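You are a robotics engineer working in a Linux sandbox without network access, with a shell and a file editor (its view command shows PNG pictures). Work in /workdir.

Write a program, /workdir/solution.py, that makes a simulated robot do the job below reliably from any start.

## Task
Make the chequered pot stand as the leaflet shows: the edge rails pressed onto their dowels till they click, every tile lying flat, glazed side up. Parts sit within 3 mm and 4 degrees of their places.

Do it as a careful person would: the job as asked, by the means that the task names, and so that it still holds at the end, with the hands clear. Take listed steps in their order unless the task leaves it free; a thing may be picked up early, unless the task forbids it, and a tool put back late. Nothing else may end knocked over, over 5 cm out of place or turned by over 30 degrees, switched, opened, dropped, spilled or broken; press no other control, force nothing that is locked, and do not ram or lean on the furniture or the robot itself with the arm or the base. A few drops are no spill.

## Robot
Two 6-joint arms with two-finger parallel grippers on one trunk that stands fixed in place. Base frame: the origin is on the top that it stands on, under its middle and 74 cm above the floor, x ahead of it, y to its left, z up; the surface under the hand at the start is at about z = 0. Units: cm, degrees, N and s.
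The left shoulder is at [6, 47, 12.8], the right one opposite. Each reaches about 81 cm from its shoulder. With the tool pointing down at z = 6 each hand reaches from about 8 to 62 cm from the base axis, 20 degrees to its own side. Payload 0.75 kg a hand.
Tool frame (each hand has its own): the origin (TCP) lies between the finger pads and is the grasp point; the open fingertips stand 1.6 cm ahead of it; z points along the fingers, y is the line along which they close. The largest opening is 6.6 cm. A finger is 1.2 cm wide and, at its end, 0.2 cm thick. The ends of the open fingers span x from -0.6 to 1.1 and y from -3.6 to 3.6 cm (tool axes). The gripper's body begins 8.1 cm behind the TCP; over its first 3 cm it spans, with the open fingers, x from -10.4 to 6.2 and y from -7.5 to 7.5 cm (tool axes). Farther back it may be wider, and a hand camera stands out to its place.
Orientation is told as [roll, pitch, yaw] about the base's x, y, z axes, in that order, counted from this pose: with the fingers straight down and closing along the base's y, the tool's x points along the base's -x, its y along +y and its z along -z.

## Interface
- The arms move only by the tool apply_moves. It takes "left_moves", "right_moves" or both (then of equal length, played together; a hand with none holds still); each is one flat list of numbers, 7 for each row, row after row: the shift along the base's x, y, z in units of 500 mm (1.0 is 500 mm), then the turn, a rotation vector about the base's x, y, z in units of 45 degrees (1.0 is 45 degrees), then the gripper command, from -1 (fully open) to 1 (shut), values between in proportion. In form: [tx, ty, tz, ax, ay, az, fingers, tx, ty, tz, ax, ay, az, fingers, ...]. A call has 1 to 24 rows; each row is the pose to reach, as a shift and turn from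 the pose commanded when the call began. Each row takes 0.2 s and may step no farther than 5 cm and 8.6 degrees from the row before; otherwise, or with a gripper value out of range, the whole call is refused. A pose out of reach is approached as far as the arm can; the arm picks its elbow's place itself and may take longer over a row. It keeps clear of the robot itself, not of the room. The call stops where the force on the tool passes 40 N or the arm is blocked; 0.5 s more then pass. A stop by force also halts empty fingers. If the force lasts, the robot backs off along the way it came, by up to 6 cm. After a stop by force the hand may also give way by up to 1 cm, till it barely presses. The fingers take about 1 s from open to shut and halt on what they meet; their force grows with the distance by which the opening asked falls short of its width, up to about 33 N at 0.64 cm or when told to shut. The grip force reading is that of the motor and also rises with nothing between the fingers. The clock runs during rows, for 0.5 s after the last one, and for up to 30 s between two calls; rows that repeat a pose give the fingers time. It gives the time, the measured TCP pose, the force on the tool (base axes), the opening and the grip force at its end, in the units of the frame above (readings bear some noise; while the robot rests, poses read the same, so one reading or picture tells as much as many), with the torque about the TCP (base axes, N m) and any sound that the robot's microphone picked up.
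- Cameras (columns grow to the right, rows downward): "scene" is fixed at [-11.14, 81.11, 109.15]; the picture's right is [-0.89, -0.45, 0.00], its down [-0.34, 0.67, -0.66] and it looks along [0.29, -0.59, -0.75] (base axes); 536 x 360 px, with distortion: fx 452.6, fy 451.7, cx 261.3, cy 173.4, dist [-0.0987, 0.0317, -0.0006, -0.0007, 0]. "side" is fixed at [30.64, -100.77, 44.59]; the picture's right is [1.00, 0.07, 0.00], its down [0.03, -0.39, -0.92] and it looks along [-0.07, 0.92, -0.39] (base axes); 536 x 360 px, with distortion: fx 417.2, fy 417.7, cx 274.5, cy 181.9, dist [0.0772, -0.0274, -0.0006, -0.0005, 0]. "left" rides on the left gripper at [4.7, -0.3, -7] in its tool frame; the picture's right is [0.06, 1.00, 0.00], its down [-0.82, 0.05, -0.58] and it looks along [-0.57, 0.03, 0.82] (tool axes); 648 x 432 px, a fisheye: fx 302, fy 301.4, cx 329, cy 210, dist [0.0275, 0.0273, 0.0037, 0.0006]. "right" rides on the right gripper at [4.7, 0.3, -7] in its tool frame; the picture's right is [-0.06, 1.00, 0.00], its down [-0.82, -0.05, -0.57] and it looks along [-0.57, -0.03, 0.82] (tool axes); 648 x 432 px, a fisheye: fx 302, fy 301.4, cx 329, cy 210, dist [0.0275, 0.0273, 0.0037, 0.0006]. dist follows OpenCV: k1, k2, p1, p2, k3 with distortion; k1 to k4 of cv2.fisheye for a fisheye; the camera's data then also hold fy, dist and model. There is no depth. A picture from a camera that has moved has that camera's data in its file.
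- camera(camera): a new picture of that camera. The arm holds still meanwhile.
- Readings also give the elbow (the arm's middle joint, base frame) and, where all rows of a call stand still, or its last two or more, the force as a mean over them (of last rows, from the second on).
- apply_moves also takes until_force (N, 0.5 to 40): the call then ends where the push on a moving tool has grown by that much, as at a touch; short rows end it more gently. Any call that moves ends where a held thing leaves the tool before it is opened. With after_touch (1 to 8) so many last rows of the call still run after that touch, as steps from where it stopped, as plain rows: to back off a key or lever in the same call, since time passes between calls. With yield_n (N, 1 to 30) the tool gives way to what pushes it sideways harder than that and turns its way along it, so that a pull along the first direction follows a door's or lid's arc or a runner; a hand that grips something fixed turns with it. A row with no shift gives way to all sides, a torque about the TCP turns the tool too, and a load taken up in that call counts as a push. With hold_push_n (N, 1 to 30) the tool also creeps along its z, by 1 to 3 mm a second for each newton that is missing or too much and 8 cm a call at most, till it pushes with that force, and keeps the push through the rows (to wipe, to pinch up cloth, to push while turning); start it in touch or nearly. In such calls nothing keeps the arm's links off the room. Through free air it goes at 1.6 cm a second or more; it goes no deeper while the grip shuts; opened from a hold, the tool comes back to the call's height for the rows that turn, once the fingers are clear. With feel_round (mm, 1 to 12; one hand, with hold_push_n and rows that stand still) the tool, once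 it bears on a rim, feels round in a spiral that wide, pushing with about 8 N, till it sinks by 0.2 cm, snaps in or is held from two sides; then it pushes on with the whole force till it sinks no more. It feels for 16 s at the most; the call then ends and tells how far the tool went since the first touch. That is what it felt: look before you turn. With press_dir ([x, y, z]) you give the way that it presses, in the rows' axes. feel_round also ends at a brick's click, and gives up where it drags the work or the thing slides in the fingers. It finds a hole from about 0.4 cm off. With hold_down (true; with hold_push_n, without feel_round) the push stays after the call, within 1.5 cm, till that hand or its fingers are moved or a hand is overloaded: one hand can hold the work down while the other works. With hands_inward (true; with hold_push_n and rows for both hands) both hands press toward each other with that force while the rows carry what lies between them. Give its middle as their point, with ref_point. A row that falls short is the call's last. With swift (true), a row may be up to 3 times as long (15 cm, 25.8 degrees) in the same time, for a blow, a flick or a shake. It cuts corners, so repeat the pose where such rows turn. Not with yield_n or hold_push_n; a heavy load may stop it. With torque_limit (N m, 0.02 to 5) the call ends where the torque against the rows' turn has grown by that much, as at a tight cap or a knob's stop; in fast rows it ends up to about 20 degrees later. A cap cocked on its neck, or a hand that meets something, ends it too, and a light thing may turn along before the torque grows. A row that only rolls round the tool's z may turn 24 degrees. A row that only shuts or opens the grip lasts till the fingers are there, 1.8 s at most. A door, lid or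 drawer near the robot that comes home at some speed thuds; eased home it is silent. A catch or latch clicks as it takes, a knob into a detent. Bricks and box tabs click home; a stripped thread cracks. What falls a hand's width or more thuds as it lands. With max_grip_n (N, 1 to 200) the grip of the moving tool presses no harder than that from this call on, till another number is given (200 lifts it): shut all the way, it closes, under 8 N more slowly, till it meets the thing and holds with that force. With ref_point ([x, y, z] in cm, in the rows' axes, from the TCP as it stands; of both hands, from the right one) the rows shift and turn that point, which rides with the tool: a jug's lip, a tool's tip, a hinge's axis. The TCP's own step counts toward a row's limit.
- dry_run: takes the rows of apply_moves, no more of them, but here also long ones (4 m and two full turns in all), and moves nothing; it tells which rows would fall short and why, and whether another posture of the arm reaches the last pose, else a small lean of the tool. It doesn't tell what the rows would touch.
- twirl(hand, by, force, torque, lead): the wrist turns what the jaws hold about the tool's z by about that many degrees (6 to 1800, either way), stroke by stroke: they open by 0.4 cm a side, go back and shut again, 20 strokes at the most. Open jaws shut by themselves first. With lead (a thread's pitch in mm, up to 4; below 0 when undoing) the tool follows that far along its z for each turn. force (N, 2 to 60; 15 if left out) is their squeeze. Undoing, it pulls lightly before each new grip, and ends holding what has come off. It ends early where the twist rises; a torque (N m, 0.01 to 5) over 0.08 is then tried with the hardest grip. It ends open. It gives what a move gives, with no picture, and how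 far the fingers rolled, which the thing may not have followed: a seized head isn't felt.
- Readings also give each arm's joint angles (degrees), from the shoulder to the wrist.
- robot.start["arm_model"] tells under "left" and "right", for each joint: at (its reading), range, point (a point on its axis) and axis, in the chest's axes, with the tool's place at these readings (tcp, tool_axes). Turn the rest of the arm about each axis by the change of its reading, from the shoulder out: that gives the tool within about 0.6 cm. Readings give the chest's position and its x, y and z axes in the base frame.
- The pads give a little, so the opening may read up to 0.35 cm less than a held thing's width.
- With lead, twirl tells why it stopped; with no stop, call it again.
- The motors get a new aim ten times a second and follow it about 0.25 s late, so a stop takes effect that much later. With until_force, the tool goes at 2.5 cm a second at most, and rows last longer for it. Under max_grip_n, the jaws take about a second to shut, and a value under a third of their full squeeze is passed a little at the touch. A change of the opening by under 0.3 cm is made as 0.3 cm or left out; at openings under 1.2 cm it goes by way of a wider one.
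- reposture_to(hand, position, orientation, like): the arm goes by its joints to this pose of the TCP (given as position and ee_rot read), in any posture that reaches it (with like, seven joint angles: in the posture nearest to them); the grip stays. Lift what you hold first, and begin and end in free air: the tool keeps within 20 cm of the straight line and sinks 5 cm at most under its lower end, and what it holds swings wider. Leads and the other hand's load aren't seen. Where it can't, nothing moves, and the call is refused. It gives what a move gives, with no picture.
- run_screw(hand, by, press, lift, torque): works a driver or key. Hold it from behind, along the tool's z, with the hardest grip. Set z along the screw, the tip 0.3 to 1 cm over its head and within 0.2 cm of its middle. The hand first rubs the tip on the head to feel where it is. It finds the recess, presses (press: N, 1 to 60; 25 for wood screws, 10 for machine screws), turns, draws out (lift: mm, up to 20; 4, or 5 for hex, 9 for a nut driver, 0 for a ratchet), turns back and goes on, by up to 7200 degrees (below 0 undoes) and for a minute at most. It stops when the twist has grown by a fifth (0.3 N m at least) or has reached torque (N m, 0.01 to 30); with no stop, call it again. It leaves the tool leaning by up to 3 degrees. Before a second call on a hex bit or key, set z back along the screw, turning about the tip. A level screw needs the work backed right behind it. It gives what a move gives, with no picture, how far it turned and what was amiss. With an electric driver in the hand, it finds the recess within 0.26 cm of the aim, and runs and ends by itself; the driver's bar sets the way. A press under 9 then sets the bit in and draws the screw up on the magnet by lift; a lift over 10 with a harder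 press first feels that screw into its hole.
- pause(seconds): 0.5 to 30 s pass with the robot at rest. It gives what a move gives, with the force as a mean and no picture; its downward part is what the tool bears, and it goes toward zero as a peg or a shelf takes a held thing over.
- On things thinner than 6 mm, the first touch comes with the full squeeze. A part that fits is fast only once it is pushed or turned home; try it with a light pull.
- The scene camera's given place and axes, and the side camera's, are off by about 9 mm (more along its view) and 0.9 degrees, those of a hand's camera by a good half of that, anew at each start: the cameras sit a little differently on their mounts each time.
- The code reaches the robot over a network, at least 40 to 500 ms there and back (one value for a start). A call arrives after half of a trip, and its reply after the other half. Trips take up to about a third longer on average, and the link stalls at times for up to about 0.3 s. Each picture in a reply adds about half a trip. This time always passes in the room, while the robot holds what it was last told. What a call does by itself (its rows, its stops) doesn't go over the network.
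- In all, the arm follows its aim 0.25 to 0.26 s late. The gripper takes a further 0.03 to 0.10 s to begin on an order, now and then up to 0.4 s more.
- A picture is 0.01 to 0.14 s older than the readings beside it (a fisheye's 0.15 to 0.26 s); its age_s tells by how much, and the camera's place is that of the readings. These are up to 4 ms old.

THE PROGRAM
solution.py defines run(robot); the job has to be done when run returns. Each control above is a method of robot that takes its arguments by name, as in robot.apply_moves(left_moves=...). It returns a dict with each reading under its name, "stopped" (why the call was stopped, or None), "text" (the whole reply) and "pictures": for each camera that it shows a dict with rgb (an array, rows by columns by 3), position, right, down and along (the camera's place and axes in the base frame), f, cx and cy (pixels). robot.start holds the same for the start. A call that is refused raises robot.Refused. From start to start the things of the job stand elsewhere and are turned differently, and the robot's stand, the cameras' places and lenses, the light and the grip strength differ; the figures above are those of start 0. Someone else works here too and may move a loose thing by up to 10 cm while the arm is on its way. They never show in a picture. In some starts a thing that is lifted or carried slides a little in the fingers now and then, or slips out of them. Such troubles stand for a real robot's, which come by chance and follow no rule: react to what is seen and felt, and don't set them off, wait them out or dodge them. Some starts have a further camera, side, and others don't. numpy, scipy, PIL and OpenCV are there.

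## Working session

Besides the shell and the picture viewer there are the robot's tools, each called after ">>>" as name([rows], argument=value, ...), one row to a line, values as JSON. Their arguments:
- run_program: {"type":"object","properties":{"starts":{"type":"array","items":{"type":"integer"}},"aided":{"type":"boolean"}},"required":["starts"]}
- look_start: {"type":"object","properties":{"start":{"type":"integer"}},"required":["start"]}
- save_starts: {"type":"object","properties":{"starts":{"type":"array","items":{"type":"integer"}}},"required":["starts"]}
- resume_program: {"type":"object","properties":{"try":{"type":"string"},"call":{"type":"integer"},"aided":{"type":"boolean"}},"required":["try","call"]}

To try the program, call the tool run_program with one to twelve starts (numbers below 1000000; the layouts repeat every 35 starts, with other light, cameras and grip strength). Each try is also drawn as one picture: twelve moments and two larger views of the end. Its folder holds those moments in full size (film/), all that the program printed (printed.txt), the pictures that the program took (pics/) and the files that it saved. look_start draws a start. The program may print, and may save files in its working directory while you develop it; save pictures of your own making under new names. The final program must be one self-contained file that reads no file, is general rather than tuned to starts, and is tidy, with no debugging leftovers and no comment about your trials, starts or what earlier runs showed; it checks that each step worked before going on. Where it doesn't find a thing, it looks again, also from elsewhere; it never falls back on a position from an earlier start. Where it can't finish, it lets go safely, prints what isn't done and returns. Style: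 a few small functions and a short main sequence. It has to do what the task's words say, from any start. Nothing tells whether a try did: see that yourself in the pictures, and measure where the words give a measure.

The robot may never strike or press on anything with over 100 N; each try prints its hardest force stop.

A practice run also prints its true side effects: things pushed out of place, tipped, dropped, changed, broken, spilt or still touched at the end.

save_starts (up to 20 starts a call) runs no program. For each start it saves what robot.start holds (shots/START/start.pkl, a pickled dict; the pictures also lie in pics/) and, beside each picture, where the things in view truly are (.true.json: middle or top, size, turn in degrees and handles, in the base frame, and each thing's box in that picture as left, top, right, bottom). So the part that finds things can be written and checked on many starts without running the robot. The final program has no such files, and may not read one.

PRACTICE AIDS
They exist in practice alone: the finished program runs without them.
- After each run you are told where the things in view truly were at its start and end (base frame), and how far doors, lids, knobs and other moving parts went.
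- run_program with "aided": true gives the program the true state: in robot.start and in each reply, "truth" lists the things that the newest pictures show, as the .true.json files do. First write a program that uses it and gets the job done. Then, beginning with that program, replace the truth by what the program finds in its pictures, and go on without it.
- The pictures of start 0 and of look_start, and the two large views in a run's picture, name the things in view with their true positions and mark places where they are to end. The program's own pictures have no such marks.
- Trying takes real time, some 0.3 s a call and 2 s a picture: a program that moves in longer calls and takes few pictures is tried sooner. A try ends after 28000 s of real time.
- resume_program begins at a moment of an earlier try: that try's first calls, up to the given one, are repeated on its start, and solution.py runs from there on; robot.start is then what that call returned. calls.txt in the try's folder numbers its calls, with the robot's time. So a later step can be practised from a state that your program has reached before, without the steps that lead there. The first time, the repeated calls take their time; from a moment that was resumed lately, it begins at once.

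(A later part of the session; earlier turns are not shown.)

```bash
cd /workdir; cat src/b2_find.py src/c_arm.py
```

```text
# ---------------------------------------------------------------- finding things anywhere in a picture

TABLE = ((-4, 60), (-62, 62))       # the part of the top that the arms can work on
SURE = .6                           # share of its edges that a thing has to show


def on_table(points):
    (x0, x1), (y0, y1) = TABLE
    return (points[..., 0] > x0) & (points[..., 0] < x1) & (points[..., 1] > y0) & (points[..., 1] < y1)


def peaks(score, grid, least, apart, most):
    """Cells with the highest scores, no two of them close together."""
    score = np.where(on_table(grid), score, -np.inf)
    for _ in range(most):
        cell = np.unravel_index(score.argmax(), score.shape)
        if score[cell] < least:
            return
        yield cell
        score[np.linalg.norm(grid[..., :2] - grid[cell][:2], axis=2) < apart] = -np.inf


def slopes(image, seen, name, blur):
    """Which way a tint grows in a plan view, as vectors that are nearly of unit length at an edge."""
    values = cv2.GaussianBlur(tint(image, name), (0, 0), blur)
    slope = np.stack(np.gradient(values), -1) * cv2.erode(np.uint8(seen), np.ones((5, 5)))[..., None]
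    return slope / (np.linalg.norm(slope, axis=2, keepdims=True) + .012 / blur)


def tile_guesses(view, kind, middle, half, z):
    image, seen, grid = view.plan_view(middle, half, z, .25)
    values = tint(image, kind)
    coloured = np.float32(seen & (values > FACE[kind]))
    strength = cv2.GaussianBlur(coloured * values, (0, 0), 5) * (cv2.GaussianBlur(coloured, (0, 0), 5) > .6)
    slope = slopes(image, seen, kind, 1.2) @ (1, 1j)
    for cell in peaks(strength, grid, .01, 4.2, 12):
        near = np.linalg.norm(grid - grid[cell], axis=2) < 3.8
        yield level(*grid[cell], np.degrees(np.angle((slope[near]**4).sum())) / 4)


def outline_guesses(view, edges, z, middle, half, yaws, most, cell=.3):
    """Level poses at which a flat pattern of edges matches the picture best."""
    rim = int(np.linalg.norm(edges.points[:, :2], axis=1).max() / cell) + 2
    image, seen, grid = view.plan_view(middle, half + rim * cell, z, cell)
    slope = {name: np.moveaxis(slopes(image, seen, name, 1.1), 2, 0).copy() for name in set(edges.names)}
    size, scores = len(grid) - 2 * rim, []
    for yaw in yaws:
        turned, score = edges.moved(turn("z", yaw)), np.zeros((size, size), np.float32)
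        for (i, j), way, name in zip(np.round(turned.points[:, :2] / cell).astype(int) + rim,
                                     np.float32(turned.ways), turned.names):
            across, along = slope[name][:, i:i + size, j:j + size]
            score += way[0] * along - way[1] * across
        scores.append(score / len(edges))
    scores, grid = np.array(scores), grid[rim:-rim, rim:-rim]
    return [level(*grid[c], yaws[scores[(slice(None),) + c].argmax()]) for c in peaks(scores.max(0), grid, .25, 2.5, most)]


def rail_guesses(view, kind, middle, half, z):
    edges = part_edges(kind, np.array([0, 0, 1e3]), .3)
    sides = (edges.names == "rail") & (abs(edges.ways[:, 0]) > .9)
    pattern = edges[sides][::4] + edges[~sides].named("rail")
    return [T @ shift(z=-.25) for T in outline_guesses(view, pattern + edges.named("brass")[::3],
                                                       z + .3, middle, half, np.arange(0, 180, 3), 8)]


def rings(view, kind, T):
    """For each of a rail's holes that is in sight, whether there is brass round it."""
    found = []
    for x in (-HOLE[kind], HOLE[kind]):
        ring = circle((x, 0, .55), .46, 10, "brass").points
        beside = np.array([(x + dx, y, .55) for dx in (-1.5, -1.1, 1.1, 1.5) for y in (-.3, .3)])
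        ring, beside = ring[view.shows(T, ring)], beside[view.shows(T, beside)]
        if len(ring) > 5 and len(beside) > 1:
            found.append(view.tint_at(T, ring, "brass") - view.tint_at(T, beside, "brass") > .035)
    return found


def shows_face(view, kind, T):
    """Whether a tile's outline is filled with its colour."""
    face = np.array(list(itertools.product((-1.7, -.6, .6, 1.7), (-1.7, -.6, .6, 1.7), (.6,))))
    coloured = tint(sample(view.image, view.project(T, face)), kind) > FACE[kind]
    return (coloured & view.shows(T, face)).sum() > .3 * view.shows(T, face).sum()


def whole_bar(view, kind, T):
    """Whether a bar of a rail's colour fills the rail's outline, and ends with it."""
    half = SIZE[kind][0] / 2
    x = np.arange(-half - 2.5, half + 2.6, .5)
    across = np.stack(np.broadcast_arrays(x[:, None], np.array([0, -1.9, 1.9, -2.8, 2.8]), 0), -1)
    tints = tint(sample(cv2.GaussianBlur(view.image, (0, 0), 1.5), view.project(T, across)), "rail")
    seen = view.shows(T, across)
    bar, shown = tints[:, 0] - np.where(seen, tints, -9)[:, 1:].max(1) > .025, seen[:, 0] & seen[:, 1:3].any(1)
    inside = bar[shown & (abs(x) < half - .4)]
    beyond = [bar[shown & (x * end > half + .7)] for end in (1, -1)]
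    return (len(inside) > 2.6 * half and inside.mean() > .77 and sum(map(len, beyond)) > 1
            and all(end.sum() <= len(end) / 2 for end in beyond))


def measure(view, part, spread, others=(), start=None):
    """The part's pose by its edges near where it is thought to be, and how well they bear that out."""
    model = view.in_sight(lambda eye: part_edges(part.kind, eye), others)
    start = part.pose if start is None else start
    T, share = fit_edges([(view, model)], start, spread, (14, 9, 6, 4, 3), part.pose)
    if is_tile(part.kind):
        return T, share * min(1, len(model(T)) / 40) * shows_face(view, part.kind, T)
    if part.kind in HOLE and share < .9:        # a rib beside the rail may have drawn its outline off, but not its rings
        start = fit_edges([(view, lambda T: model(T).named("brass"))], start, spread, (14, 9, 4), part.pose)[0]
        T, share = max((T, share), fit_edges([(view, model)], start, spread, (3, 3, 3), part.pose), key=share_of)
    return T, share * (part.kind not in HOLE or any(rings(view, part.kind, T)))


def measure_loose(view, part, others=()):
    """Like measure, for a part that may lie anyhow: its outline leaves its slant in some doubt."""
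    tile = is_tile(part.kind)
    spread = (2, 2, 1, 15, 15, 20) if tile else (2, 2, .8, 12, 5, 5)
    best = measure(view, part, spread, others)
    if best[1] < .4:
        return best
    flat = Part(part.kind, level(*best[0][:3, 3], heading(best[0])))
    if best[1] < .93:
        slants = [turn(axis, angle) for axis in ("xy" if tile else "x") for angle in (-22, 22)]
        best = max([best] + [measure(view, flat, spread, others, flat.pose @ S) for S in slants], key=share_of)
    if tile:
        return best
    flat.pose[2, 3] = part.pose[2, 3]
    lying = measure(view, flat, (2, 2, .4, .7, .7, 5), others)
    return lying if lying[1] > best[1] - .06 else best


def find_parts(view, kind, middle, half, z=MAT + .5):
    guesses = (tile_guesses if is_tile(kind) else rail_guesses)(view, kind, middle, half, z)
    found = [measure_loose(view, Part(kind, guess)) for guess in guesses]
    least = .8 if kind == "clay" else SURE      # the wood comes close to its colour
    return [Part(kind, T) for T, share in found if share > least and -1.5 < T[2, 3] < 7 and tilt(T) < 45
            and (not is_fallen_rail(kind) or whole_bar(view, kind, T))]


def measure_board(view, start, fitted, spread, others=(), reaches=(12, 7, 4, 3)):
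    def model(T):
        placed = [Part(part.kind, T @ part.pose) for part in fitted]
        return view.in_sight(lambda eye: board_edges(fitted, eye), placed + list(others))(T)
    T, share = fit_edges([(view, model)], start, spread, reaches)
    return T, share * min(1, len(model(T)) / 50)


def find_board(view, middle, half, fitted=(), others=(), yaws=np.arange(0, 180, 3)):
    """The board's pose, up to a half turn, and how well the picture bears it out."""
    rim = outline(corners(BOARD, (0, 0, -BOARD[2] / 2)), np.array([0, 0, 1e3]), 1.5, "wood")
    best = None, 0.0
    for guess in (guess for z in (0, -1.2, 1.2)
                  for guess in outline_guesses(view, rim, MAT + BOARD[2] + z, middle, half, yaws, 2)):
        eye = apply(inv(guess), view.pose[:3, 3])
        away = -.7 * eye[:2] / eye[2]
        for dx, dy in ((0, 0), (1, 1), (1, 0), (0, 1), (-1, -1)):
            start = guess @ shift(*(away * (dx, dy)))
            best = max(best, measure_board(view, start, fitted, (2, 2, 1.5, 4, 4, 4), others, (16, 12, 7, 4, 3)),
                       key=share_of)
            if best[1] > .7:
                return best
    return best


# ---------------------------------------------------------------- an arm with its camera

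OPEN = 6.6
LIFT = np.arange(6) == 1                            # the shoulder, which is far softer than the other joints
SHOULDER_PLAY = 2.2                                 # degrees of its command that friction swallows at a reversal
BIAS_RANGE = ((-2, -1.5, -5, -5, -6, -5), (2, 2.6, 5, 5, 4, 5))     # degrees; beyond that something is in the way
RUN_UP = np.array([.5, 2.8, 1.2, 1, -1.5, -1])      # degrees, more than each joint's dead band


class Trouble(Exception):
    """A step didn't work."""


class Arm:
    def __init__(self, robot, name):
        self.robot, self.name, self.side = robot, name, 1 if name == "left" else -1
        self.reply = robot.start
        self.aim = self.read()          # the pose last commanded
        self.bias = 1.0 * LIFT          # command less reading, for each joint
        self.error = np.zeros(9)        # true less read: six joint angles and a shift
        self.gap = OPEN                 # the opening last commanded
        self.held = None                # the part in the fingers, in the tool's frame
        self.origin = None              # where that part was taken
        self.shunned = []               # poses at which it has been stopped or has missed a part
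        self.clicks = 0                 # snaps heard, less the pops of rails coming off
        view = View(robot.start["pictures"][name])
        self.given_mount = inv(self.aim) @ view.pose
        self.mount = camera_mount(view, self.aim, self.opening())

    def value(self, key):
        return np.array(self.reply[f"{self.name}_{key}"], float)

    def opening(self):
        return float(self.value("opening"))

    def read(self):
        rotation = Rotation.from_euler("xyz", self.value("ee_rot"), degrees=True).as_matrix()
        return pose(self.value("position"), rotation) @ DOWN

    def correct(self, read, error=None):
        error = self.error if error is None else error
        return pose(error[6:]) @ forward(self.side, joints(self.side, read) + error[:6])

    def tool(self):
        return self.correct(self.read())

    def joints_for(self, tool):
        return joints(self.side, pose(-self.error[6:]) @ tool) - self.error[:6]

    def call(self, control, **arguments):
        try:
            reply = control(**arguments)
        except self.robot.Refused as refusal:
            raise Trouble(refusal)
        heard = str(reply.get("heard"))
        self.clicks += heard.count("snap") - heard.count("pop")
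        return reply

    def look(self):
        view = View(self.call(self.robot.camera, camera=self.name)["pictures"][self.name])
        view.read = view.pose @ inv(self.given_mount)
        view.tool = self.correct(view.read)
        view.pose = view.tool @ self.mount
        view.mask_fingers(view.tool, self.opening() + (.1 if self.held else 0))
        return view

    def move(self, aim, control, **arguments):
        self.reply, self.aim = self.call(control, **arguments), aim
        halt = self.reply["stopped"] or next((key for key in self.reply if "out of reach" in key), None)
        if halt:
            self.aim = self.read()
            self.shunned.append(self.tool())
            raise Trouble(halt)

    def play(self, poses):
        """Command the poses one after another."""
        fingers = 1 - 2 * self.gap / OPEN
        for first in range(0, len(poses), 24):
            chunk = poses[first:first + 24]
            rows = [np.r_[difference(T, self.aim) / (50, 50, 50, 45, 45, 45), fingers] for T in chunk]
            self.move(chunk[-1], self.robot.apply_moves, **{self.name + "_moves": np.ravel(rows).tolist()})

    def unbend(self, tool):
        """Go to a pose by the joints, which also brings back an elbow that is stretched past straight."""
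        orientation = Rotation.from_matrix((tool @ DOWN)[:3, :3]).as_euler("xyz", degrees=True)
        self.move(tool, self.robot.reposture_to, hand=self.name, position=tool[:3, 3].tolist(),
                  orientation=orientation.tolist(), like=np.insert(joints(self.side, tool), 2, 0).tolist())

    def angles(self):
        return joints(self.side, self.read())

    def drive(self, *stages, speed=1.5):
        """Command one set of joint angles after another, at so many cm a row."""
        q, poses = joints(self.side, self.aim), []
        for goal in stages:
            step = difference(forward(self.side, goal), forward(self.side, q))
            rows = int(max(np.linalg.norm(step[:3]) / speed, np.linalg.norm(step[3:]) / 7.5, abs(goal - q).max() / 7.5)) + 1
            poses += [forward(self.side, between) for between in np.linspace(q, goal, rows + 1)[1:]]
            q = goal
        self.play(poses)

    def travel(self, *tools, speed=3.5):
        """Go through these poses, to within a centimetre or two."""
        stages = [self.joints_for(tool) + self.bias * ~LIFT for tool in tools]
        self.drive(*stages, stages[-1], speed=speed)
        miss = self.joints_for(tools[-1]) - self.angles()
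        if abs(miss).max() > 12:
            raise Trouble(f"the {self.name} arm didn't get where it was sent")
        self.bias = np.clip(self.bias + .8 * miss * ~LIFT, *BIAS_RANGE)

    def glide(self, tool, gain=.6):
        """Come down on a pose nearby, always in the same way so that friction repeats. Learns from the miss."""
        goal = self.joints_for(tool)
        stages = [goal + self.bias - RUN_UP * left for left in (1, 1, .7, .4, .2, .07, 0, 0)]
        if self.tool()[2, 3] < tool[2, 3] + .7:
            stages[:0] = [joints(self.side, self.aim) - LIFT * RUN_UP] * 2
        self.drive(stages[0], *stages)
        self.bias = np.clip(self.bias + gain * (goal - self.angles()), *BIAS_RANGE)
        return difference(tool, self.tool())

    def settle(self, tool, tolerance, tries=5):
        """Glide until the tool is that near to its goal."""
        for _ in range(tries):
            miss = self.glide(tool)
            if np.hypot(*miss[:2]) < tolerance and abs(miss[2]) < 1.5 * tolerance and abs(miss[3:]).max() < 7 * tolerance:
                return True
        return False

    def lever(self, tool):
        """How far the tool sinks for each degree of the shoulder."""
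        return np.radians(np.hypot(*(tool[:2, 3] - SHOULDER[:2] * (1, self.side))))

    def raised(self, tool, height):
        """The pose from which the shoulder alone lowers the tool to this one."""
        return self.correct(forward(self.side, self.joints_for(tool) - LIFT * height / self.lever(tool)))

    def push(self, tool, wind=0.0):
        """Command a pose without a run-up; wind is by how many degrees more the shoulder is to bear down."""
        q = self.joints_for(tool) + self.bias + LIFT * wind
        self.drive(q, q, speed=1)

    def rise(self, height):
        """Lift by the shoulder alone, which hardly sways the tool."""
        q, lever = joints(self.side, self.aim), self.lever(self.tool())
        goal = self.angles()[1] - height / lever
        q[1] = goal + self.bias[1] - SHOULDER_PLAY
        for _ in range(3):
            self.drive(q, q, speed=2)
            short = self.angles()[1] - goal
            if height < 0 or short * lever < height / 3:
                return
            q[1] -= short

    def fingers(self, gap):
        self.gap = gap
        self.play([self.aim])
        return self.opening()
```

```bash
cd /workdir; cat src/d_scene.py
```

```text
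# ---------------------------------------------------------------- what is known of the table

BODY = np.vstack([corners((16.6, y, 3), (-2.1, 0, -9.6)) for y in (15, 5)])                 # in the tool's frame
JAWS = np.vstack([corners((2, 7.8, 0), (0, 0, 1.6)), corners((4, 11.6, 0), (0, 0, -2))])    # when they are open
PLINTH = (9.8, 6.1)                                     # radius and height of an arm's base
CARRY = 10.0                                            # height at which the tool crosses the table
SURVEY = ((14, 4, 0), (26, 16, 90), (30, 28, 90), (42, 24, 90), (46, 16, 90))       # x, y and yaw of views
SEARCH = ((38, 2, 90), (38, 20, 45), (42, 36, 45), (26, 42, 0), (18, 26, 45), (16, 10, 45))
ERROR_SPREAD = (1.2, .5, .5, 3, 1.3, 2.5, .6, .6, .6)   # how far readings err: six joints and a shift


def same(part, other, eye, loose):
    """Whether a part that is seen from eye is one that is known, perhaps at another height."""
    if is_tile(other.kind) != is_tile(part.kind):
        return False
    if is_fallen_rail(part.kind):
        sights = apply(part.pose, np.outer(np.linspace(-.4, .4, 5), part.size * (1, 0, 0))) - eye
        points = apply(inv(other.pose), eye + sights * (other.pose[2, 3] - eye[2]) / sights[:, 2:])
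        return (abs(points[:, :2]) < (other.size[0] / 2 + 2, 1.6)).all(1).mean() > .5
    sight = part.pose[:3, 3] - eye
    aside = np.linalg.norm(np.cross(other.pose[:3, 3] - eye, sight)) / np.linalg.norm(sight)
    near = distance(part.pose, other.pose) < 2.6
    return near and loose or other.kind == part.kind and aside < (1.5 if is_tile(part.kind) else 2.2)


class Scene:
    def __init__(self, robot):
        self.arms = [Arm(robot, "right"), Arm(robot, "left")]
        self.active = None      # the arm that isn't parked
        self.begun = False      # whether any part has been taken yet
        self.board = None
        self.mat = None         # frame at the middle of the mat
        self.loose = []         # parts that lie about
        self.fitted = []        # parts in their places, in the board's frame
        self.unchecked = []     # tiles among them that are to be looked at once more
        self.mistaken = []      # what has been taken for a fallen rail and isn't one

    def open_places(self):
        return [place for place in leaflet_places()
                if all(distance(part.pose, place.pose) > 2 for part in self.fitted)]

    def rails(self):
        return [part for part in self.fitted if not is_tile(part.kind)]

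    def clicks(self):
        return sum(arm.clicks for arm in self.arms)

    def others(self, part=None):
        fitted = [Part(other.kind, self.board @ other.pose) for other in self.fitted if other is not part]
        return fitted + [other for other in self.loose if other is not part]

    def on_board(self, part):
        return (abs(apply(inv(self.board), part.pose[:3, 3])[:2]) < np.array(BOARD[:2]) / 2 + 1).all()

    def leaflet_room(self, points):
        """How far points stay from the leaflet, which leans back behind the mat."""
        if self.mat is None:
            return np.inf
        x, y, z = apply(inv(self.mat), points).T
        return np.maximum(17.55 + .57 * z - x, abs(y) - 23).min()

    def is_new(self, part, eye):
        """Whether a part that is seen from eye is neither known already nor only printed on the leaflet."""
        known, room = self.others(), self.leaflet_room(part.pose[None, :3, 3]) - 1
        if is_fallen_rail(part.kind):       # the board's bare margins and the leaflet's foot look like rails
            known += self.mistaken + [Part(place.kind, self.board @ place.pose) for place in leaflet_places()]
            room = self.leaflet_room(part.pose[None, :3, 3] * (1, 1, 0)) - 2.5
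        return room > 0 and not any(same(part, other, eye, other in self.loose) for other in known)

    def lying(self, *kinds):
        return [part for part in self.loose if part.kind in kinds]

    def lacks(self, kind):
        return len(self.lying(kind)) < sum(place.kind == kind for place in self.open_places())


def margins(scene, arm, tool):
    """For a tool pose: the joint angles, how near they come to their ends, and the room round gripper and load."""
    q = arm.joints_for(tool)
    body, jaws = apply(tool, BODY), apply(tool, JAWS)
    points = np.vstack([body, apply(tool @ arm.held.pose, corners(arm.held.size))]) if arm.held else body
    x, y, z = np.vstack([points, jaws]).T
    out = np.hypot(x - SHOULDER[0], abs(y) - SHOULDER[1])
    plinth = np.linalg.norm(np.maximum(np.c_[out, z] - PLINTH, 0), axis=1) - 1.5
    mast = np.hypot(x - 1.2 + .36 * z, y) - 5
    room = min(body[:, 2].min() - 3, scene.leaflet_room(points), plinth.min(), out.min() - 5, mast.min())
    return q, np.minimum(q - JOINT_RANGE[:, 0], JOINT_RANGE[:, 1] - q).min(), room


def strain(scene, arm, tool, spin=0.0):
    """How awkward a tool pose is for the arm, whose last joint should be near spin; infinite if it can't be had."""
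    q, margin, room = margins(scene, arm, tool)
    if margin < 6 or room < -.5:
        return np.inf
    excess = np.array([(60 - q[2]) / 12, (abs(q[3]) - 20) / 25, (45 - q[4]) / 12, (22 - margin) / 10, 3 - room])
    shunned = sum(np.linalg.norm((tool - T)[:3, 3]) < 5 and angle(tool, T) < 7 for T in arm.shunned)
    return float((np.maximum(excess, 0)**2).sum()) + ((q[5] - spin) / 150)**2 + 8 * shunned + 30 * (room < .5)


def sweep(arm, start, end, speed, bow, early):
    """Tool poses from start to end on a line that is bowed towards the arm's easiest spot.
    The tool turns about the vertical the way that the wrist allows, early or late."""
    step = arm.joints_for(end) - arm.joints_for(start)
    yaw = heading(end @ turn("z", 90)) - heading(start @ turn("z", 90))
    yaw += 360 * round((arm.side * (step[5] - step[0]) - yaw) / 360)
    tip = difference(turn("z", -yaw) @ end, start)[3:]
    t = np.linspace(0, 1, 41)
    inward = np.r_[(28, 22 * arm.side) - (start + end)[:2, 3] / 2, 0]
    line = start[:3, 3] + np.outer(t, (end - start)[:3, 3]) + np.outer(bow * np.sin(np.pi * t), inward)
    turned = t + early * t * (1 - t)
    rows = np.maximum(np.linalg.norm(np.diff(line, axis=0), axis=1) / speed / .9,
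                      np.diff(turned) * (abs(yaw) + np.linalg.norm(tip)) / 6.5)
    rows = np.r_[0, np.cumsum(rows + 1e-9)]
    marks = np.linspace(0, rows[-1], int(rows[-1]) + 2)
    marks = np.r_[marks[1] / 3, marks[1:-1], rows[-1] - marks[1] / 3, rows[-1]]
    return [pose(p, (turn("z", a * yaw) @ from_vector(np.r_[0, 0, 0, a * tip]) @ start)[:3, :3])
            for *p, a in zip(*(np.interp(marks, rows, values) for values in (*line.T, turned)))]


def route(scene, arm, start, end, speed):
    """The straightest sweep that keeps the arm within its range and clear of things."""
    best, most = None, -np.inf
    for bow in (0, .3, .6, 1):
        for early in (0, -.9, .9):
            tools = sweep(arm, start, end, speed, bow, early)
            spare = [min(margin / 3 - 1.5, room - 1.5) for _, margin, room in (margins(scene, arm, T) for T in tools)]
            if min(spare) >= min(spare[0], spare[-1], .5) - .5:
                return tools
            if min(spare) > most:
                best, most = tools, min(spare)
    return best


def go(scene, arm, tool, speed=3.5):
    """Travel to a tool pose above everything on the table, with the other arm out of the way."""
    if scene.active not in (None, arm):
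        park(scene, scene.active)
    scene.active = arm
    here, stops = arm.tool(), []
    if distance(tool, here) > 1.5 or angle(tool, here) > 12:
        start, end = (shift(z=max(CARRY - T[2, 3], 0)) @ T for T in (here, tool))
        stops = [start] + route(scene, arm, start, end, speed)
    arm.travel(*stops, tool, speed=speed)


def park(scene, arm):
    scene.active, rest = None, shift(27, 42 * arm.side, 22) @ DOWN
    if arm.value("joint angles")[3] < 20 and arm.tool()[2, 3] > 15:
        arm.unbend(rest)
    go(scene, arm, rest)
    scene.active = None


def view_from(scene, arm, x, y, yaw, height=20, lean=15):
    """A picture from above a point, or from as near to it as the arm comes with ease."""
    arm.gap = arm.gap if arm.held else OPEN
    for back in np.arange(0, 1, .05):
        spot = (1 - back) * np.array([x, y]) + back * np.array([25, 25 * arm.side])
        tool = level(*spot, height, yaw * arm.side) @ DOWN @ turn("y", lean)
        if strain(scene, arm, tool) < 4:
            go(scene, arm, tool)
            return arm.look()
    raise Trouble(f"the {arm.name} arm can't look there")


# ---------------------------------------------------------------- the board and the arms' errors

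def handle_side(view, board):
    """The board's pose, turned so that its handle lies towards -y; None if the picture leaves that open."""
    handle = np.array([(x, -y, -.4) for x in (-1.3, 1.3) for y in (13.3, 14, 14.7)])
    woods = []
    for T in (board, board @ turn("z", 180)):
        seen = handle[view.shows(T, handle)]
        beside = np.vstack([handle + (4, 0, 0), handle - (4, 0, 0)])
        beside = beside[view.shows(T, beside)]
        if len(seen) < 3 or len(beside) < 3:
            woods.append(0.0)
        else:
            woods.append(view.tint_at(T, seen, "wood") - view.tint_at(T, beside, "wood"))
    return (board if woods[0] > woods[1] else board @ turn("z", 180)) if max(woods) > .04 else None


def in_fingers(arm, view):
    return [Part(arm.held.kind, view.tool @ arm.held.pose)] if arm.held else []


def keep_board(scene, seen):
    scene.board = level(*seen[:2, 3], MAT + BOARD[2], heading(seen))
    return seen


def locate_board(scene, arm):
    """Look for the board from one place after another."""
    near = [] if scene.board is None else [scene.board[:2, 3]]
    for x, y in near + [(36, 0), (36, -12), (36, 12), (26, 0), (36, -24), (36, 24)]:
        view = view_from(scene, arm, x, y, 90, 20, 20)
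        yaws = np.arange(0, 180, 3) if scene.board is None else heading(scene.board) + np.arange(-60, 61, 3)
        board, share = find_board(view, (x, y), 25, scene.fitted, in_fingers(arm, view), yaws)
        if share > SURE and scene.board is None:
            board = handle_side(view, board)
        if share > SURE and board is not None:
            return keep_board(scene, board)
    raise Trouble("the board isn't to be seen")


def see_board(scene, arm, view, hiding=()):
    """The board's pose as this picture shows it near where it was; None if it doesn't."""
    hiding = in_fingers(arm, view) + scene.loose + list(hiding)
    seen, share = measure_board(view, scene.board, scene.fitted, (1, 1, .3, .8, .8, 2), hiding)
    if share < .7:
        starts = [scene.board @ shift(x, y) for x in (-.6, 0, .6) for y in (-.6, 0, .6) if x or y]
        fits = [measure_board(view, start, scene.fitted, (1, 1, .3, .8, .8, 2), hiding) for start in starts]
        seen, share = max([(seen, share)] + fits, key=share_of)
    return keep_board(scene, seen) if share > .55 else None


def fit_errors(scene, sights):
    """Fit the errors of both arms' readings, and the board's place, to sights of the board.
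    A sight is (arm, tool pose as read, board in the tool's frame). Returns the misfit."""
    def errors(x):
        return dict(zip(scene.arms, x[3:].reshape(2, 9)))

    def misfit(x):
        board, error = level(x[0], x[1], MAT + BOARD[2], x[2]), errors(x)
        tools = [arm.correct(read, error[arm]) for arm, read, _ in sights]
        seen = [difference(tool @ sight[2], board) / np.repeat((.07, .25), 3) for tool, sight in zip(tools, sights)]
        strayed = [(tool - sight[1])[:3, 3] / .8 for tool, sight in zip(tools, sights)]
        return np.r_[np.ravel(seen), np.ravel(strayed), x[3:] / np.tile(ERROR_SPREAD, 2)]

    fit = least_squares(misfit, np.r_[scene.board[:2, 3], heading(scene.board), np.zeros(18)], loss="soft_l1")
    scene.board = level(*fit.x[:2], MAT + BOARD[2], fit.x[2])
    for arm, error in errors(fit.x).items():
        arm.error = error
    return np.sqrt(np.mean(fit.fun[:6 * len(sights)]**2))


def calibrate(scene):
    """Let both arms look at the board from several sides until their views agree."""
    for arm in scene.arms:
        park(scene, arm)
    for _ in range(3):
        locate_board(scene, scene.arms[0])
        sights = []
        for arm in scene.arms:
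            for dx, dy, height, yaw, lean in ((0, 5, 18, 90, 20), (1, 4, 10, 90, 22), (-3, 5, 12, 45, 15), (-5, 6, 13, 0, 10)):
                x, y = scene.board[:2, 3]
                view = view_from(scene, arm, x + dx, y + dy * arm.side, yaw, height, lean)
                seen, share = find_board(view, (x, y), 5, yaws=heading(scene.board) + np.arange(-12, 13, 3))
                if share > .7:
                    sights.append((arm, view.read, inv(view.tool) @ seen))
                    misfit = fit_errors(scene, sights)
        if all(sum(sight[0] is arm for sight in sights) >= 3 for arm in scene.arms) and misfit < 2:
            scene.mat = shift(*scene.board[:2, 3] - 2, MAT / 2)
            return
    raise Trouble("the hand cameras' views of the board don't agree")


# ---------------------------------------------------------------- the loose parts

def look_round(scene, arm, spots):
    """Enter the loose parts that are seen from above these spots (x, y, yaw), upright and near ones first."""
    kinds = {place.kind for place in scene.open_places()}
    kinds |= {fallen for kind in kinds for fallen in FALLEN[kind] if scene.begun and scene.lacks(kind)}
    sightings = []
    for spot in spots:
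        view = view_from(scene, arm, *spot)
        for kind in sorted(kinds):
            parts = find_parts(view, kind, view.pose[:2, 3], 32)
            if is_fallen_rail(kind):
                parts += find_parts(view, kind, view.pose[:2, 3], 32, MAT + 2.5)
            elif scene.begun:
                parts += find_parts(view, kind, scene.board[:2, 3], 13, scene.board[2, 3] + 1.3)
            sightings += [((kind not in FALLEN, np.linalg.norm((part.pose - view.pose)[:3, 3])), part, view.pose[:3, 3])
                          for part in parts if kind not in HOLE or sum(rings(view, kind, part.pose)) == 2]
    for _, part, eye in sorted(sightings, key=cost_of):
        if scene.is_new(part, eye):
            scene.loose.append(part)


def survey(scene):
    for arm in scene.arms[::-1]:
        look_round(scene, arm, [(x, y * arm.side, yaw) for x, y, yaw in SURVEY])


def search(scene, kind):
    """Look from one place after another until a loose part of the kind is known."""
    for spots in (SEARCH, SURVEY):
        for arm in sorted(scene.arms, key=lambda arm: arm is not scene.active):
            for x, y, yaw in spots:
                if scene.lying(kind, *FALLEN[kind]):
                    return
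                look_round(scene, arm, [(x, y * arm.side, yaw)])
    scene.mistaken.clear()
```

```bash
cd /workdir; cat src/e_pick.py
```

```text
# ---------------------------------------------------------------- choosing and taking a part

LEANS = {20: 0, 14: .2, 8: .4, 28: .6, 0: .8}   # leans of the tool (degrees), with how little they are liked
TIP = corners((1.3, 0, 0), (.35, 0, 1.6))       # the corners of the fingertips, in the tool's frame


def bite(kind, hold):
    """How far the fingertips reach below a part's top; hold is the tool's pose in the part's frame."""
    return SIZE[kind][2] / 2 - apply(hold, TIP)[:, 2].min()


def leaning(lean):
    """The tool's pose with the middle of its fingertips at the origin."""
    return DOWN @ turn("y", lean) @ shift(*-TIP.mean(0))


def grip(kind, lean, along=0.0):
    """A hold by the very top of a part's sides, which leaves the fingers clear of ribs and neighbours."""
    hold = shift(along) @ leaning(lean)
    return shift(z=bite(kind, hold) - (.6 if is_tile(kind) else .68)) @ hold


def holds(kind):
    """(how little it is liked, hold). A rail is best held off its middle, where the camera sees a hole close by."""
    offsets = {"long": {3: 0, 5: .5, 0: 2}, "short": {0: 0, 2: .4}}.get(kind.split()[-1], {0: 0})
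    leans = [lean for lean in LEANS if lean < 10 or not kind.startswith("edgewise")]
    return [(LEANS[lean] + cost, grip(kind, lean, along)) for lean in leans for along, cost in offsets.items()]


def quarters(kind):
    return [turn("z", angle) for angle in range(0, 360, 90 if is_tile(kind) else 180)]


def opening_for(kind):
    return 6.2 if is_tile(kind) else 3.8


def crowded(scene, part, tool):
    """Whether the open fingers would come down on the mat's edge, the board or another part."""
    half = opening_for(part.kind) / 2
    tips = apply(tool, [(x, side * (half + y), z) for side in (1, -1) for x in (-.3, 1)
                        for y, z in ((0, 1.6), (.3, 1.6), (.7, .6))])
    boxes = [(other.pose, other.size) for other in scene.others(part)]
    boxes.append((scene.board @ shift(z=-BOARD[2] / 2), np.array(BOARD)))
    if part.pose[2, 3] < MAT + .1:
        boxes.append((scene.mat, np.r_[MAT_SIDES, MAT]))
    return any((abs(apply(inv(T), tips)) < size / 2 + (.25, .25, .05)).all(1).any() for T, size in boxes)


def best_pick(scene, arm, part, hold, spin=0.0, before=None):
    """(cost, the part's pose turned as it is to be gripped); a turn that was chosen before isn't given up lightly."""
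    options = [(strain(scene, arm, T @ hold, spin) + strain(scene, arm, shift(z=7) @ T @ hold, spin) / 4
                + 20 * crowded(scene, part, T @ hold) + 10 * (before is not None and angle(T, before) > 45), T)
               for T in (part.pose @ Q for Q in quarters(part.kind))]
    return min(options, key=cost_of)


def best_hold(scene, arm, part):
    """(cost, hold)"""
    return min(((cost + best_pick(scene, arm, part, hold)[0], hold) for cost, hold in holds(part.kind)), key=cost_of)


def best_drop(scene, arm, kind, goal, hold):
    """(cost, the quarter turn of the goal that suits the arm)"""
    spin = arm.angles()[5] if arm.held else 0.0
    options = [(strain(scene, arm, goal @ Q @ hold, spin) + strain(scene, arm, shift(z=5) @ goal @ Q @ hold, spin) / 4, Q)
               for Q in quarters(kind)]
    return min(options, key=cost_of)


def choose(scene, places):
    """The next job: (arm, part, hold, place). The place is None if the part has to go to the other arm first."""
    kind = places[0].kind
    parts = scene.lying(kind)
    if not parts:
        raise Trouble(f"no {NAME[kind]} is to be found")
    ways = [(arm, cost, hold) for arm in scene.arms for cost, hold in holds(kind)]
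    pick = np.array([[cost + best_pick(scene, arm, part, hold)[0] for arm, cost, hold in ways] for part in parts])
    drop = np.array([[best_drop(scene, arm, kind, scene.board @ place.pose, hold)[0] for arm, _, hold in ways]
                     for place in places])
    direct = pick[:, None] + drop
    relayed = pick.min(1)[:, None] + drop.min(1) + 6
    cost = np.minimum(np.minimum(direct.min(2), relayed), 1e3)
    pairs = zip(*linear_sum_assignment(cost))
    i, j = min(pairs, key=lambda ij: (not scene.on_board(parts[ij[0]]), cost[ij] > 15,
                                      ways[pick[ij[0]].argmin()][0] is not scene.active, cost[ij]))
    if cost[i, j] >= 1e3:
        scene.loose.remove(parts[i])
        raise Trouble(f"no arm can bring a {NAME[kind]} to its place")
    if direct[i, j].min() <= relayed[i, j]:
        arm, _, hold = ways[direct[i, j].argmin()]
        return arm, parts[i], hold, places[j]
    arm, _, hold = ways[pick[i].argmin()]
    return arm, parts[i], hold, None


def see_again(scene, arm, part):
    """Bring a loose part's pose up to date, or strike it off if it isn't there."""
    view = arm.look()
    seen, share = measure_loose(view, part, scene.others(part))
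    if share < .8:
        fits = [measure_loose(view, other, scene.others(part))
                for other in find_parts(view, part.kind, part.pose[:2, 3], 5, part.pose[2, 3])]
        seen, share = max([(seen, share)] + [fit for fit in fits if distance(fit[0], part.pose) < 2.5], key=share_of)
    if share < SURE:
        scene.loose.remove(part)
        raise Trouble(f"the {NAME[part.kind]} isn't where it was")
    part.pose = seen


def holding(arm):
    return abs(arm.opening() + .1 - arm.held.size[1]) < .35


def grasp(arm, kind, T):
    gap = arm.gap
    arm.fingers(0)
    arm.held = Part(kind, inv(arm.tool()) @ T)
    if not holding(arm):
        arm.held = None
        arm.shunned.append(arm.tool())
        if arm.opening() > .5:
            arm.fingers(gap)
        raise Trouble(f"the fingers missed the {NAME[kind]}")


def release(arm, gap):
    arm.held = None
    arm.rise(-.6)
    arm.fingers(gap)
    arm.rise(2.2)


def see_held(arm, view, just_taken=False):
    """Bring the held part's pose in the fingers up to date; it may have slid."""
    part = in_fingers(arm, view)[0]
    give = np.array((0, .15, 0, 4, 0, 4) if just_taken else (0, .004, 0, .7, 0, .7))    # against the pads
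    seen, share = measure(view, part, give + (.6, 0, .5, 0, 6, 0))
    if not just_taken:
        unmoved = view.share(part.pose, view.in_sight(lambda eye: part_edges(part.kind, eye))(part.pose))
        if unmoved > share - .05:
            seen = part.pose
    if share < .7:
        slid = [measure(view, part, 1.5 * give + (1, 0, 1, 0, 20, 0), start=part.pose @ shift(x, 0, z) @ turn("y", angle))
                for x in (-.6, 0, .6) for z in (0, -.4) for angle in (-12, 0, 12)]
        seen, share = max([(seen, share + .05)] + slid, key=share_of)
    if share < .5 or not holding(arm):
        raise Trouble(f"the {NAME[part.kind]} doesn't sit well in the fingers")
    arm.held.pose = inv(view.tool) @ seen


def pick_up(scene, arm, part, hold, place):
    """Take a part so that the wrist needs to turn little on the way to the board."""
    goal = scene.board @ (place.pose if place else level(0, 0, 1, 90))
    spin = arm.joints_for(goal @ best_drop(scene, arm, part.kind, goal, hold)[1] @ hold)[5]
    taken = best_pick(scene, arm, part, hold, spin)[1]

    def above(height):
        return shift(z=max(height - 1.5, 0)) @ taken @ shift(z=min(height, 1.5)) @ hold

    def aim():
        see_again(scene, arm, part)
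        cost, T = best_pick(scene, arm, part, hold, spin, taken)
        if cost == np.inf:
            raise Trouble(f"the {NAME[part.kind]} lies awkwardly")
        return T

    arm.gap = opening_for(part.kind)
    for _ in range(3):
        go(scene, arm, above(6))
        taken = aim()
        if angle(above(6), arm.tool()) < 12:
            break
    arm.glide(above(2.6), .9)
    for _ in range(3):
        arm.glide(above(1.5))
        taken = aim()
        miss = difference(above(1.5), arm.tool())
        if np.linalg.norm(miss[:3]) < .7 and np.linalg.norm(miss[3:]) < 6:
            break
        go(scene, arm, above(3.5))
    if not arm.settle(above(0), .16, 3) and arm.value("force")[2] > 12:
        arm.shunned.append(arm.tool())
        raise Trouble(f"something beside the {NAME[part.kind]} is in the way")
    scene.begun, arm.origin = True, taken
    scene.loose.remove(part)
    grasp(arm, part.kind, taken)
    arm.travel(shift(z=4.5) @ arm.tool(), speed=1.5)
    see_held(arm, arm.look(), True)


# ---------------------------------------------------------------- laying a part aside, and righting one that has fallen

def cramped(scene, spot):
    return sum(8 * max(8.5 - distance(spot, part.pose), 0)**2 for part in scene.loose)


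def free_spot(scene, arm, taker):
    """Where the held part can lie so that the taker gets it again: before the board or, a rail, on its ribs.
    If there is no room, where it came from."""
    kind, hold = arm.held.kind, inv(arm.held.pose)
    if is_tile(kind):
        spots = [scene.board @ level(-14.5, y, .6 - BOARD[2], yaw) for y in range(-30, 31, 3) for yaw in (0, 45)]
    else:
        xs, ys = ((-5, -2.6, 0, 2.6, 5), (-2, 0, 2)) if kind.endswith("short") else ((-2.6, 0, 2.6), (0,))
        spots = [scene.board @ level(x, y, RIDGE + SIZE[kind][2] / 2, 90) for x in xs for y in ys]
    cost, spot = min(((best_drop(scene, arm, kind, spot, hold)[0] + best_hold(scene, taker, Part(kind, spot))[0]
                       + cramped(scene, spot), spot) for spot in spots), key=cost_of)
    return arm.origin if cost > 100 else spot @ best_drop(scene, arm, kind, spot, hold)[1]


def come_down(scene, arm, tool):
    go(scene, arm, shift(z=4.5) @ tool, 2.5)
    for height in (3, 1.4):
        arm.glide(shift(z=height) @ tool, .9)
    arm.glide(tool)


def put_down(scene, arm, taker):
    part = Part(arm.held.kind, free_spot(scene, arm, taker))
    come_down(scene, arm, part.pose @ inv(arm.held.pose))
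    scene.loose.append(part)
    release(arm, opening_for(part.kind))
    return part


def easiest_hold(scene, part):
    """(arm, hold)"""
    cost, hold, arm = min((best_hold(scene, arm, part) + (arm,) for arm in scene.arms), key=cost_of)
    if cost == np.inf:
        scene.loose.remove(part)
        raise Trouble(f"no arm reaches the {NAME[part.kind]}")
    return arm, hold


def strokes(spot):
    """Two quarter turns for a tile that lies at the spot, onto its edge and on: (hold, pose before, pose after)."""
    flat, upright = spot @ shift(z=.15), spot @ shift(z=(TILE[0] - TILE[2]) / 2)
    return (leaning(35), flat, upright @ turn("y", -90)), (leaning(-48), upright @ turn("y", 90), flat)


def turning_spot(scene, arm):
    """Where on the mat, beside the board, the arm can best turn a tile over."""
    spots = [scene.board @ level(x, y * arm.side, .6 - BOARD[2], yaw)
             for x in (-12, -8, -4, 0, 4, 8) for y in (28, 32, 36) for yaw in range(0, 360, 15)]
    return min(spots, key=lambda spot: cramped(scene, spot) + sum(
        strain(scene, arm, T @ hold) for hold, *poses in strokes(spot) for T in poses))


def right_tile(scene, part):
    """Bring the glaze of an upturned tile to the top, and look how it lies then."""
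    arm, hold = easiest_hold(scene, part)
    pick_up(scene, arm, part, hold, None)
    spot, hold = turning_spot(scene, arm), inv(arm.held.pose)
    come_down(scene, arm, spot @ best_drop(scene, arm, part.kind, spot, hold)[1] @ hold)
    release(arm, OPEN)
    arm.origin = spot
    for hold, before, after in strokes(spot):
        come_down(scene, arm, before @ hold)
        grasp(arm, part.kind, before)
        come_down(scene, arm, after @ inv(arm.held.pose))
        release(arm, OPEN)
    look_round(scene, arm, [(*spot[:2, 3], 45)])


def fit_bar(views, kind, start):
    """(part, share) for a rail in several pictures; its two ends and its rings count as much as its sides."""
    sights = [(view, view.in_sight(lambda eye: part_edges(kind, eye))) for view in views]
    T, share = fit_edges(sights, start, (2, 2, 2, 15, 15, 8), (14, 9, 6, 4, 3))
    shown = [(view, model(T)) for view, model in sights]
    ends = np.mean([view.share(T, edges[(abs(edges.ways[:, 0]) < .5) & (edges.points[:, 0] * end > 0)])
                    for view, edges in shown for end in (1, -1)])
    if kind in HOLE:
        share *= 1.2 * (np.mean([sum(rings(view, kind, T)) for view in views]) > .9)
    return Part(kind, T), share * (1 + ends) / 2


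def fit_stray(scene, views, name, middle):
    """(part, share) for the rail near a point that fits several pictures best, however it lies."""
    fits = [fit_bar(views, kind, guess @ turn("y", slope)) for kind in FALLEN[name] for z in (1.7, 3.7)
            for guess in rail_guesses(views[0], kind, middle, 6, z) for slope in (-6, 6)]
    fits = [fit for fit in fits if scene.is_new(fit[0], views[0].pose[:3, 3])]
    if not fits:
        return None, 0.0
    T = max(fits, key=share_of)[0].pose
    axis = level(*T[:3, 3], heading(T)) @ turn("y", -np.degrees(np.arcsin(T[2, 0])))
    fits = [fit_bar(views, kind, axis @ shift(along) @ turn("x", roll))
            for kind in [name] + FALLEN[name] for along in np.arange(-6, 6.1, 1.5) for roll in (-28, 0, 28)]
    return max(((part, share * (tilt(part.pose) < 47) * (1 - tilt(part.pose) / 400)) for part, share in fits), key=share_of)


def study(scene, part):
    """A stray rail as three pictures from side by side show it; one leaves its height and roll in doubt."""
    arm, hold = easiest_hold(scene, part)
    T = best_pick(scene, arm, part, hold)[1]
    views = [view_from(scene, arm, *(T @ shift(-4, y))[:2, 3], heading(T) * arm.side, 17) for y in (0, -5, 5)]
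    scene.loose = [other for other in scene.loose if not is_fallen_rail(other.kind)]
    stray, share = fit_stray(scene, views, part.kind.split()[-1], T[:2, 3])
    if share < .5:
        scene.mistaken.append(part)
        raise Trouble(f"the {NAME[part.kind]} isn't where it was")
    scene.loose.append(stray)
    return stray


def tip_over(scene, arm):
    """Stand an edgewise rail on the ribs, leaning so far that it sinks onto a broad face as the fingers leave it."""
    tools = [scene.board @ level(0, 0, 1.6, yaw) @ turn("x", roll) @ inv(arm.held.pose)
             for yaw in (75, 90, 105, 255, 270, 285) for roll in (44, -44)]
    cost, tool = min(((strain(scene, arm, tool, arm.angles()[5]), tool) for tool in tools), key=cost_of)
    if cost == np.inf:
        raise Trouble(f"the {arm.name} arm can't tip the rail over")
    come_down(scene, arm, tool)
    arm.held = None
    arm.rise(-.8)
    arm.fingers(2.2)
    arm.travel(arm.tool() @ shift(z=-4), speed=1)


def swing(T, length):
    """Tool poses that take a rail by one end, lift it, spin it round and lay it down, pivoting between the fingers."""
    reach = length - 1.8
    arc = [T @ shift(length / 2 - 1 - reach * np.sin(a), 0, .35 + reach * np.cos(a)) @ turn("z", 180) @ leaning(lean)
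           for a, lean in zip(np.radians(np.linspace(20, 90, 7)), np.linspace(55, 40, 7))]
    take = T @ shift(length / 2 - reach) @ leaning(-55)
    return [take, shift(z=reach + 2) @ take, shift(z=2.5) @ arc[0]] + arc


def swing_over(scene, part):
    """Turn an upturned rail that lies on the ribs."""
    options = [(sum(strain(scene, arm, tool) for tool in swing(T, part.size[0])), arm, T)
               for arm in scene.arms for T in (part.pose @ Q for Q in quarters(part.kind))]
    _, arm, T = min(options, key=cost_of)
    take, lifted, spun, *arc = swing(T, part.size[0])
    arm.gap = opening_for(part.kind)
    come_down(scene, arm, take)
    scene.loose.remove(part)
    grasp(arm, part.kind, T)
    arm.travel(lifted, speed=1.5)
    go(scene, arm, spun, 2.5)
    arm.travel(*arc[:-1], speed=1.2)
    arm.glide(shift(z=1) @ arc[-1], .9)
    arm.glide(arc[-1])
    release(arm, opening_for(part.kind))


def right_rail(scene, part):
    """Bring a fallen rail to the board and turn it there, and look how it lies then."""
    part = study(scene, part)
    if not is_fallen_rail(part.kind):
        return
    arm, hold = easiest_hold(scene, part)
    pick_up(scene, arm, part, hold, None)
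    if part.kind.startswith("edgewise"):
        tip_over(scene, arm)
    else:
        swing_over(scene, put_down(scene, arm, arm))
    look_round(scene, scene.active, [(*scene.board[:2, 3], 90)])
```

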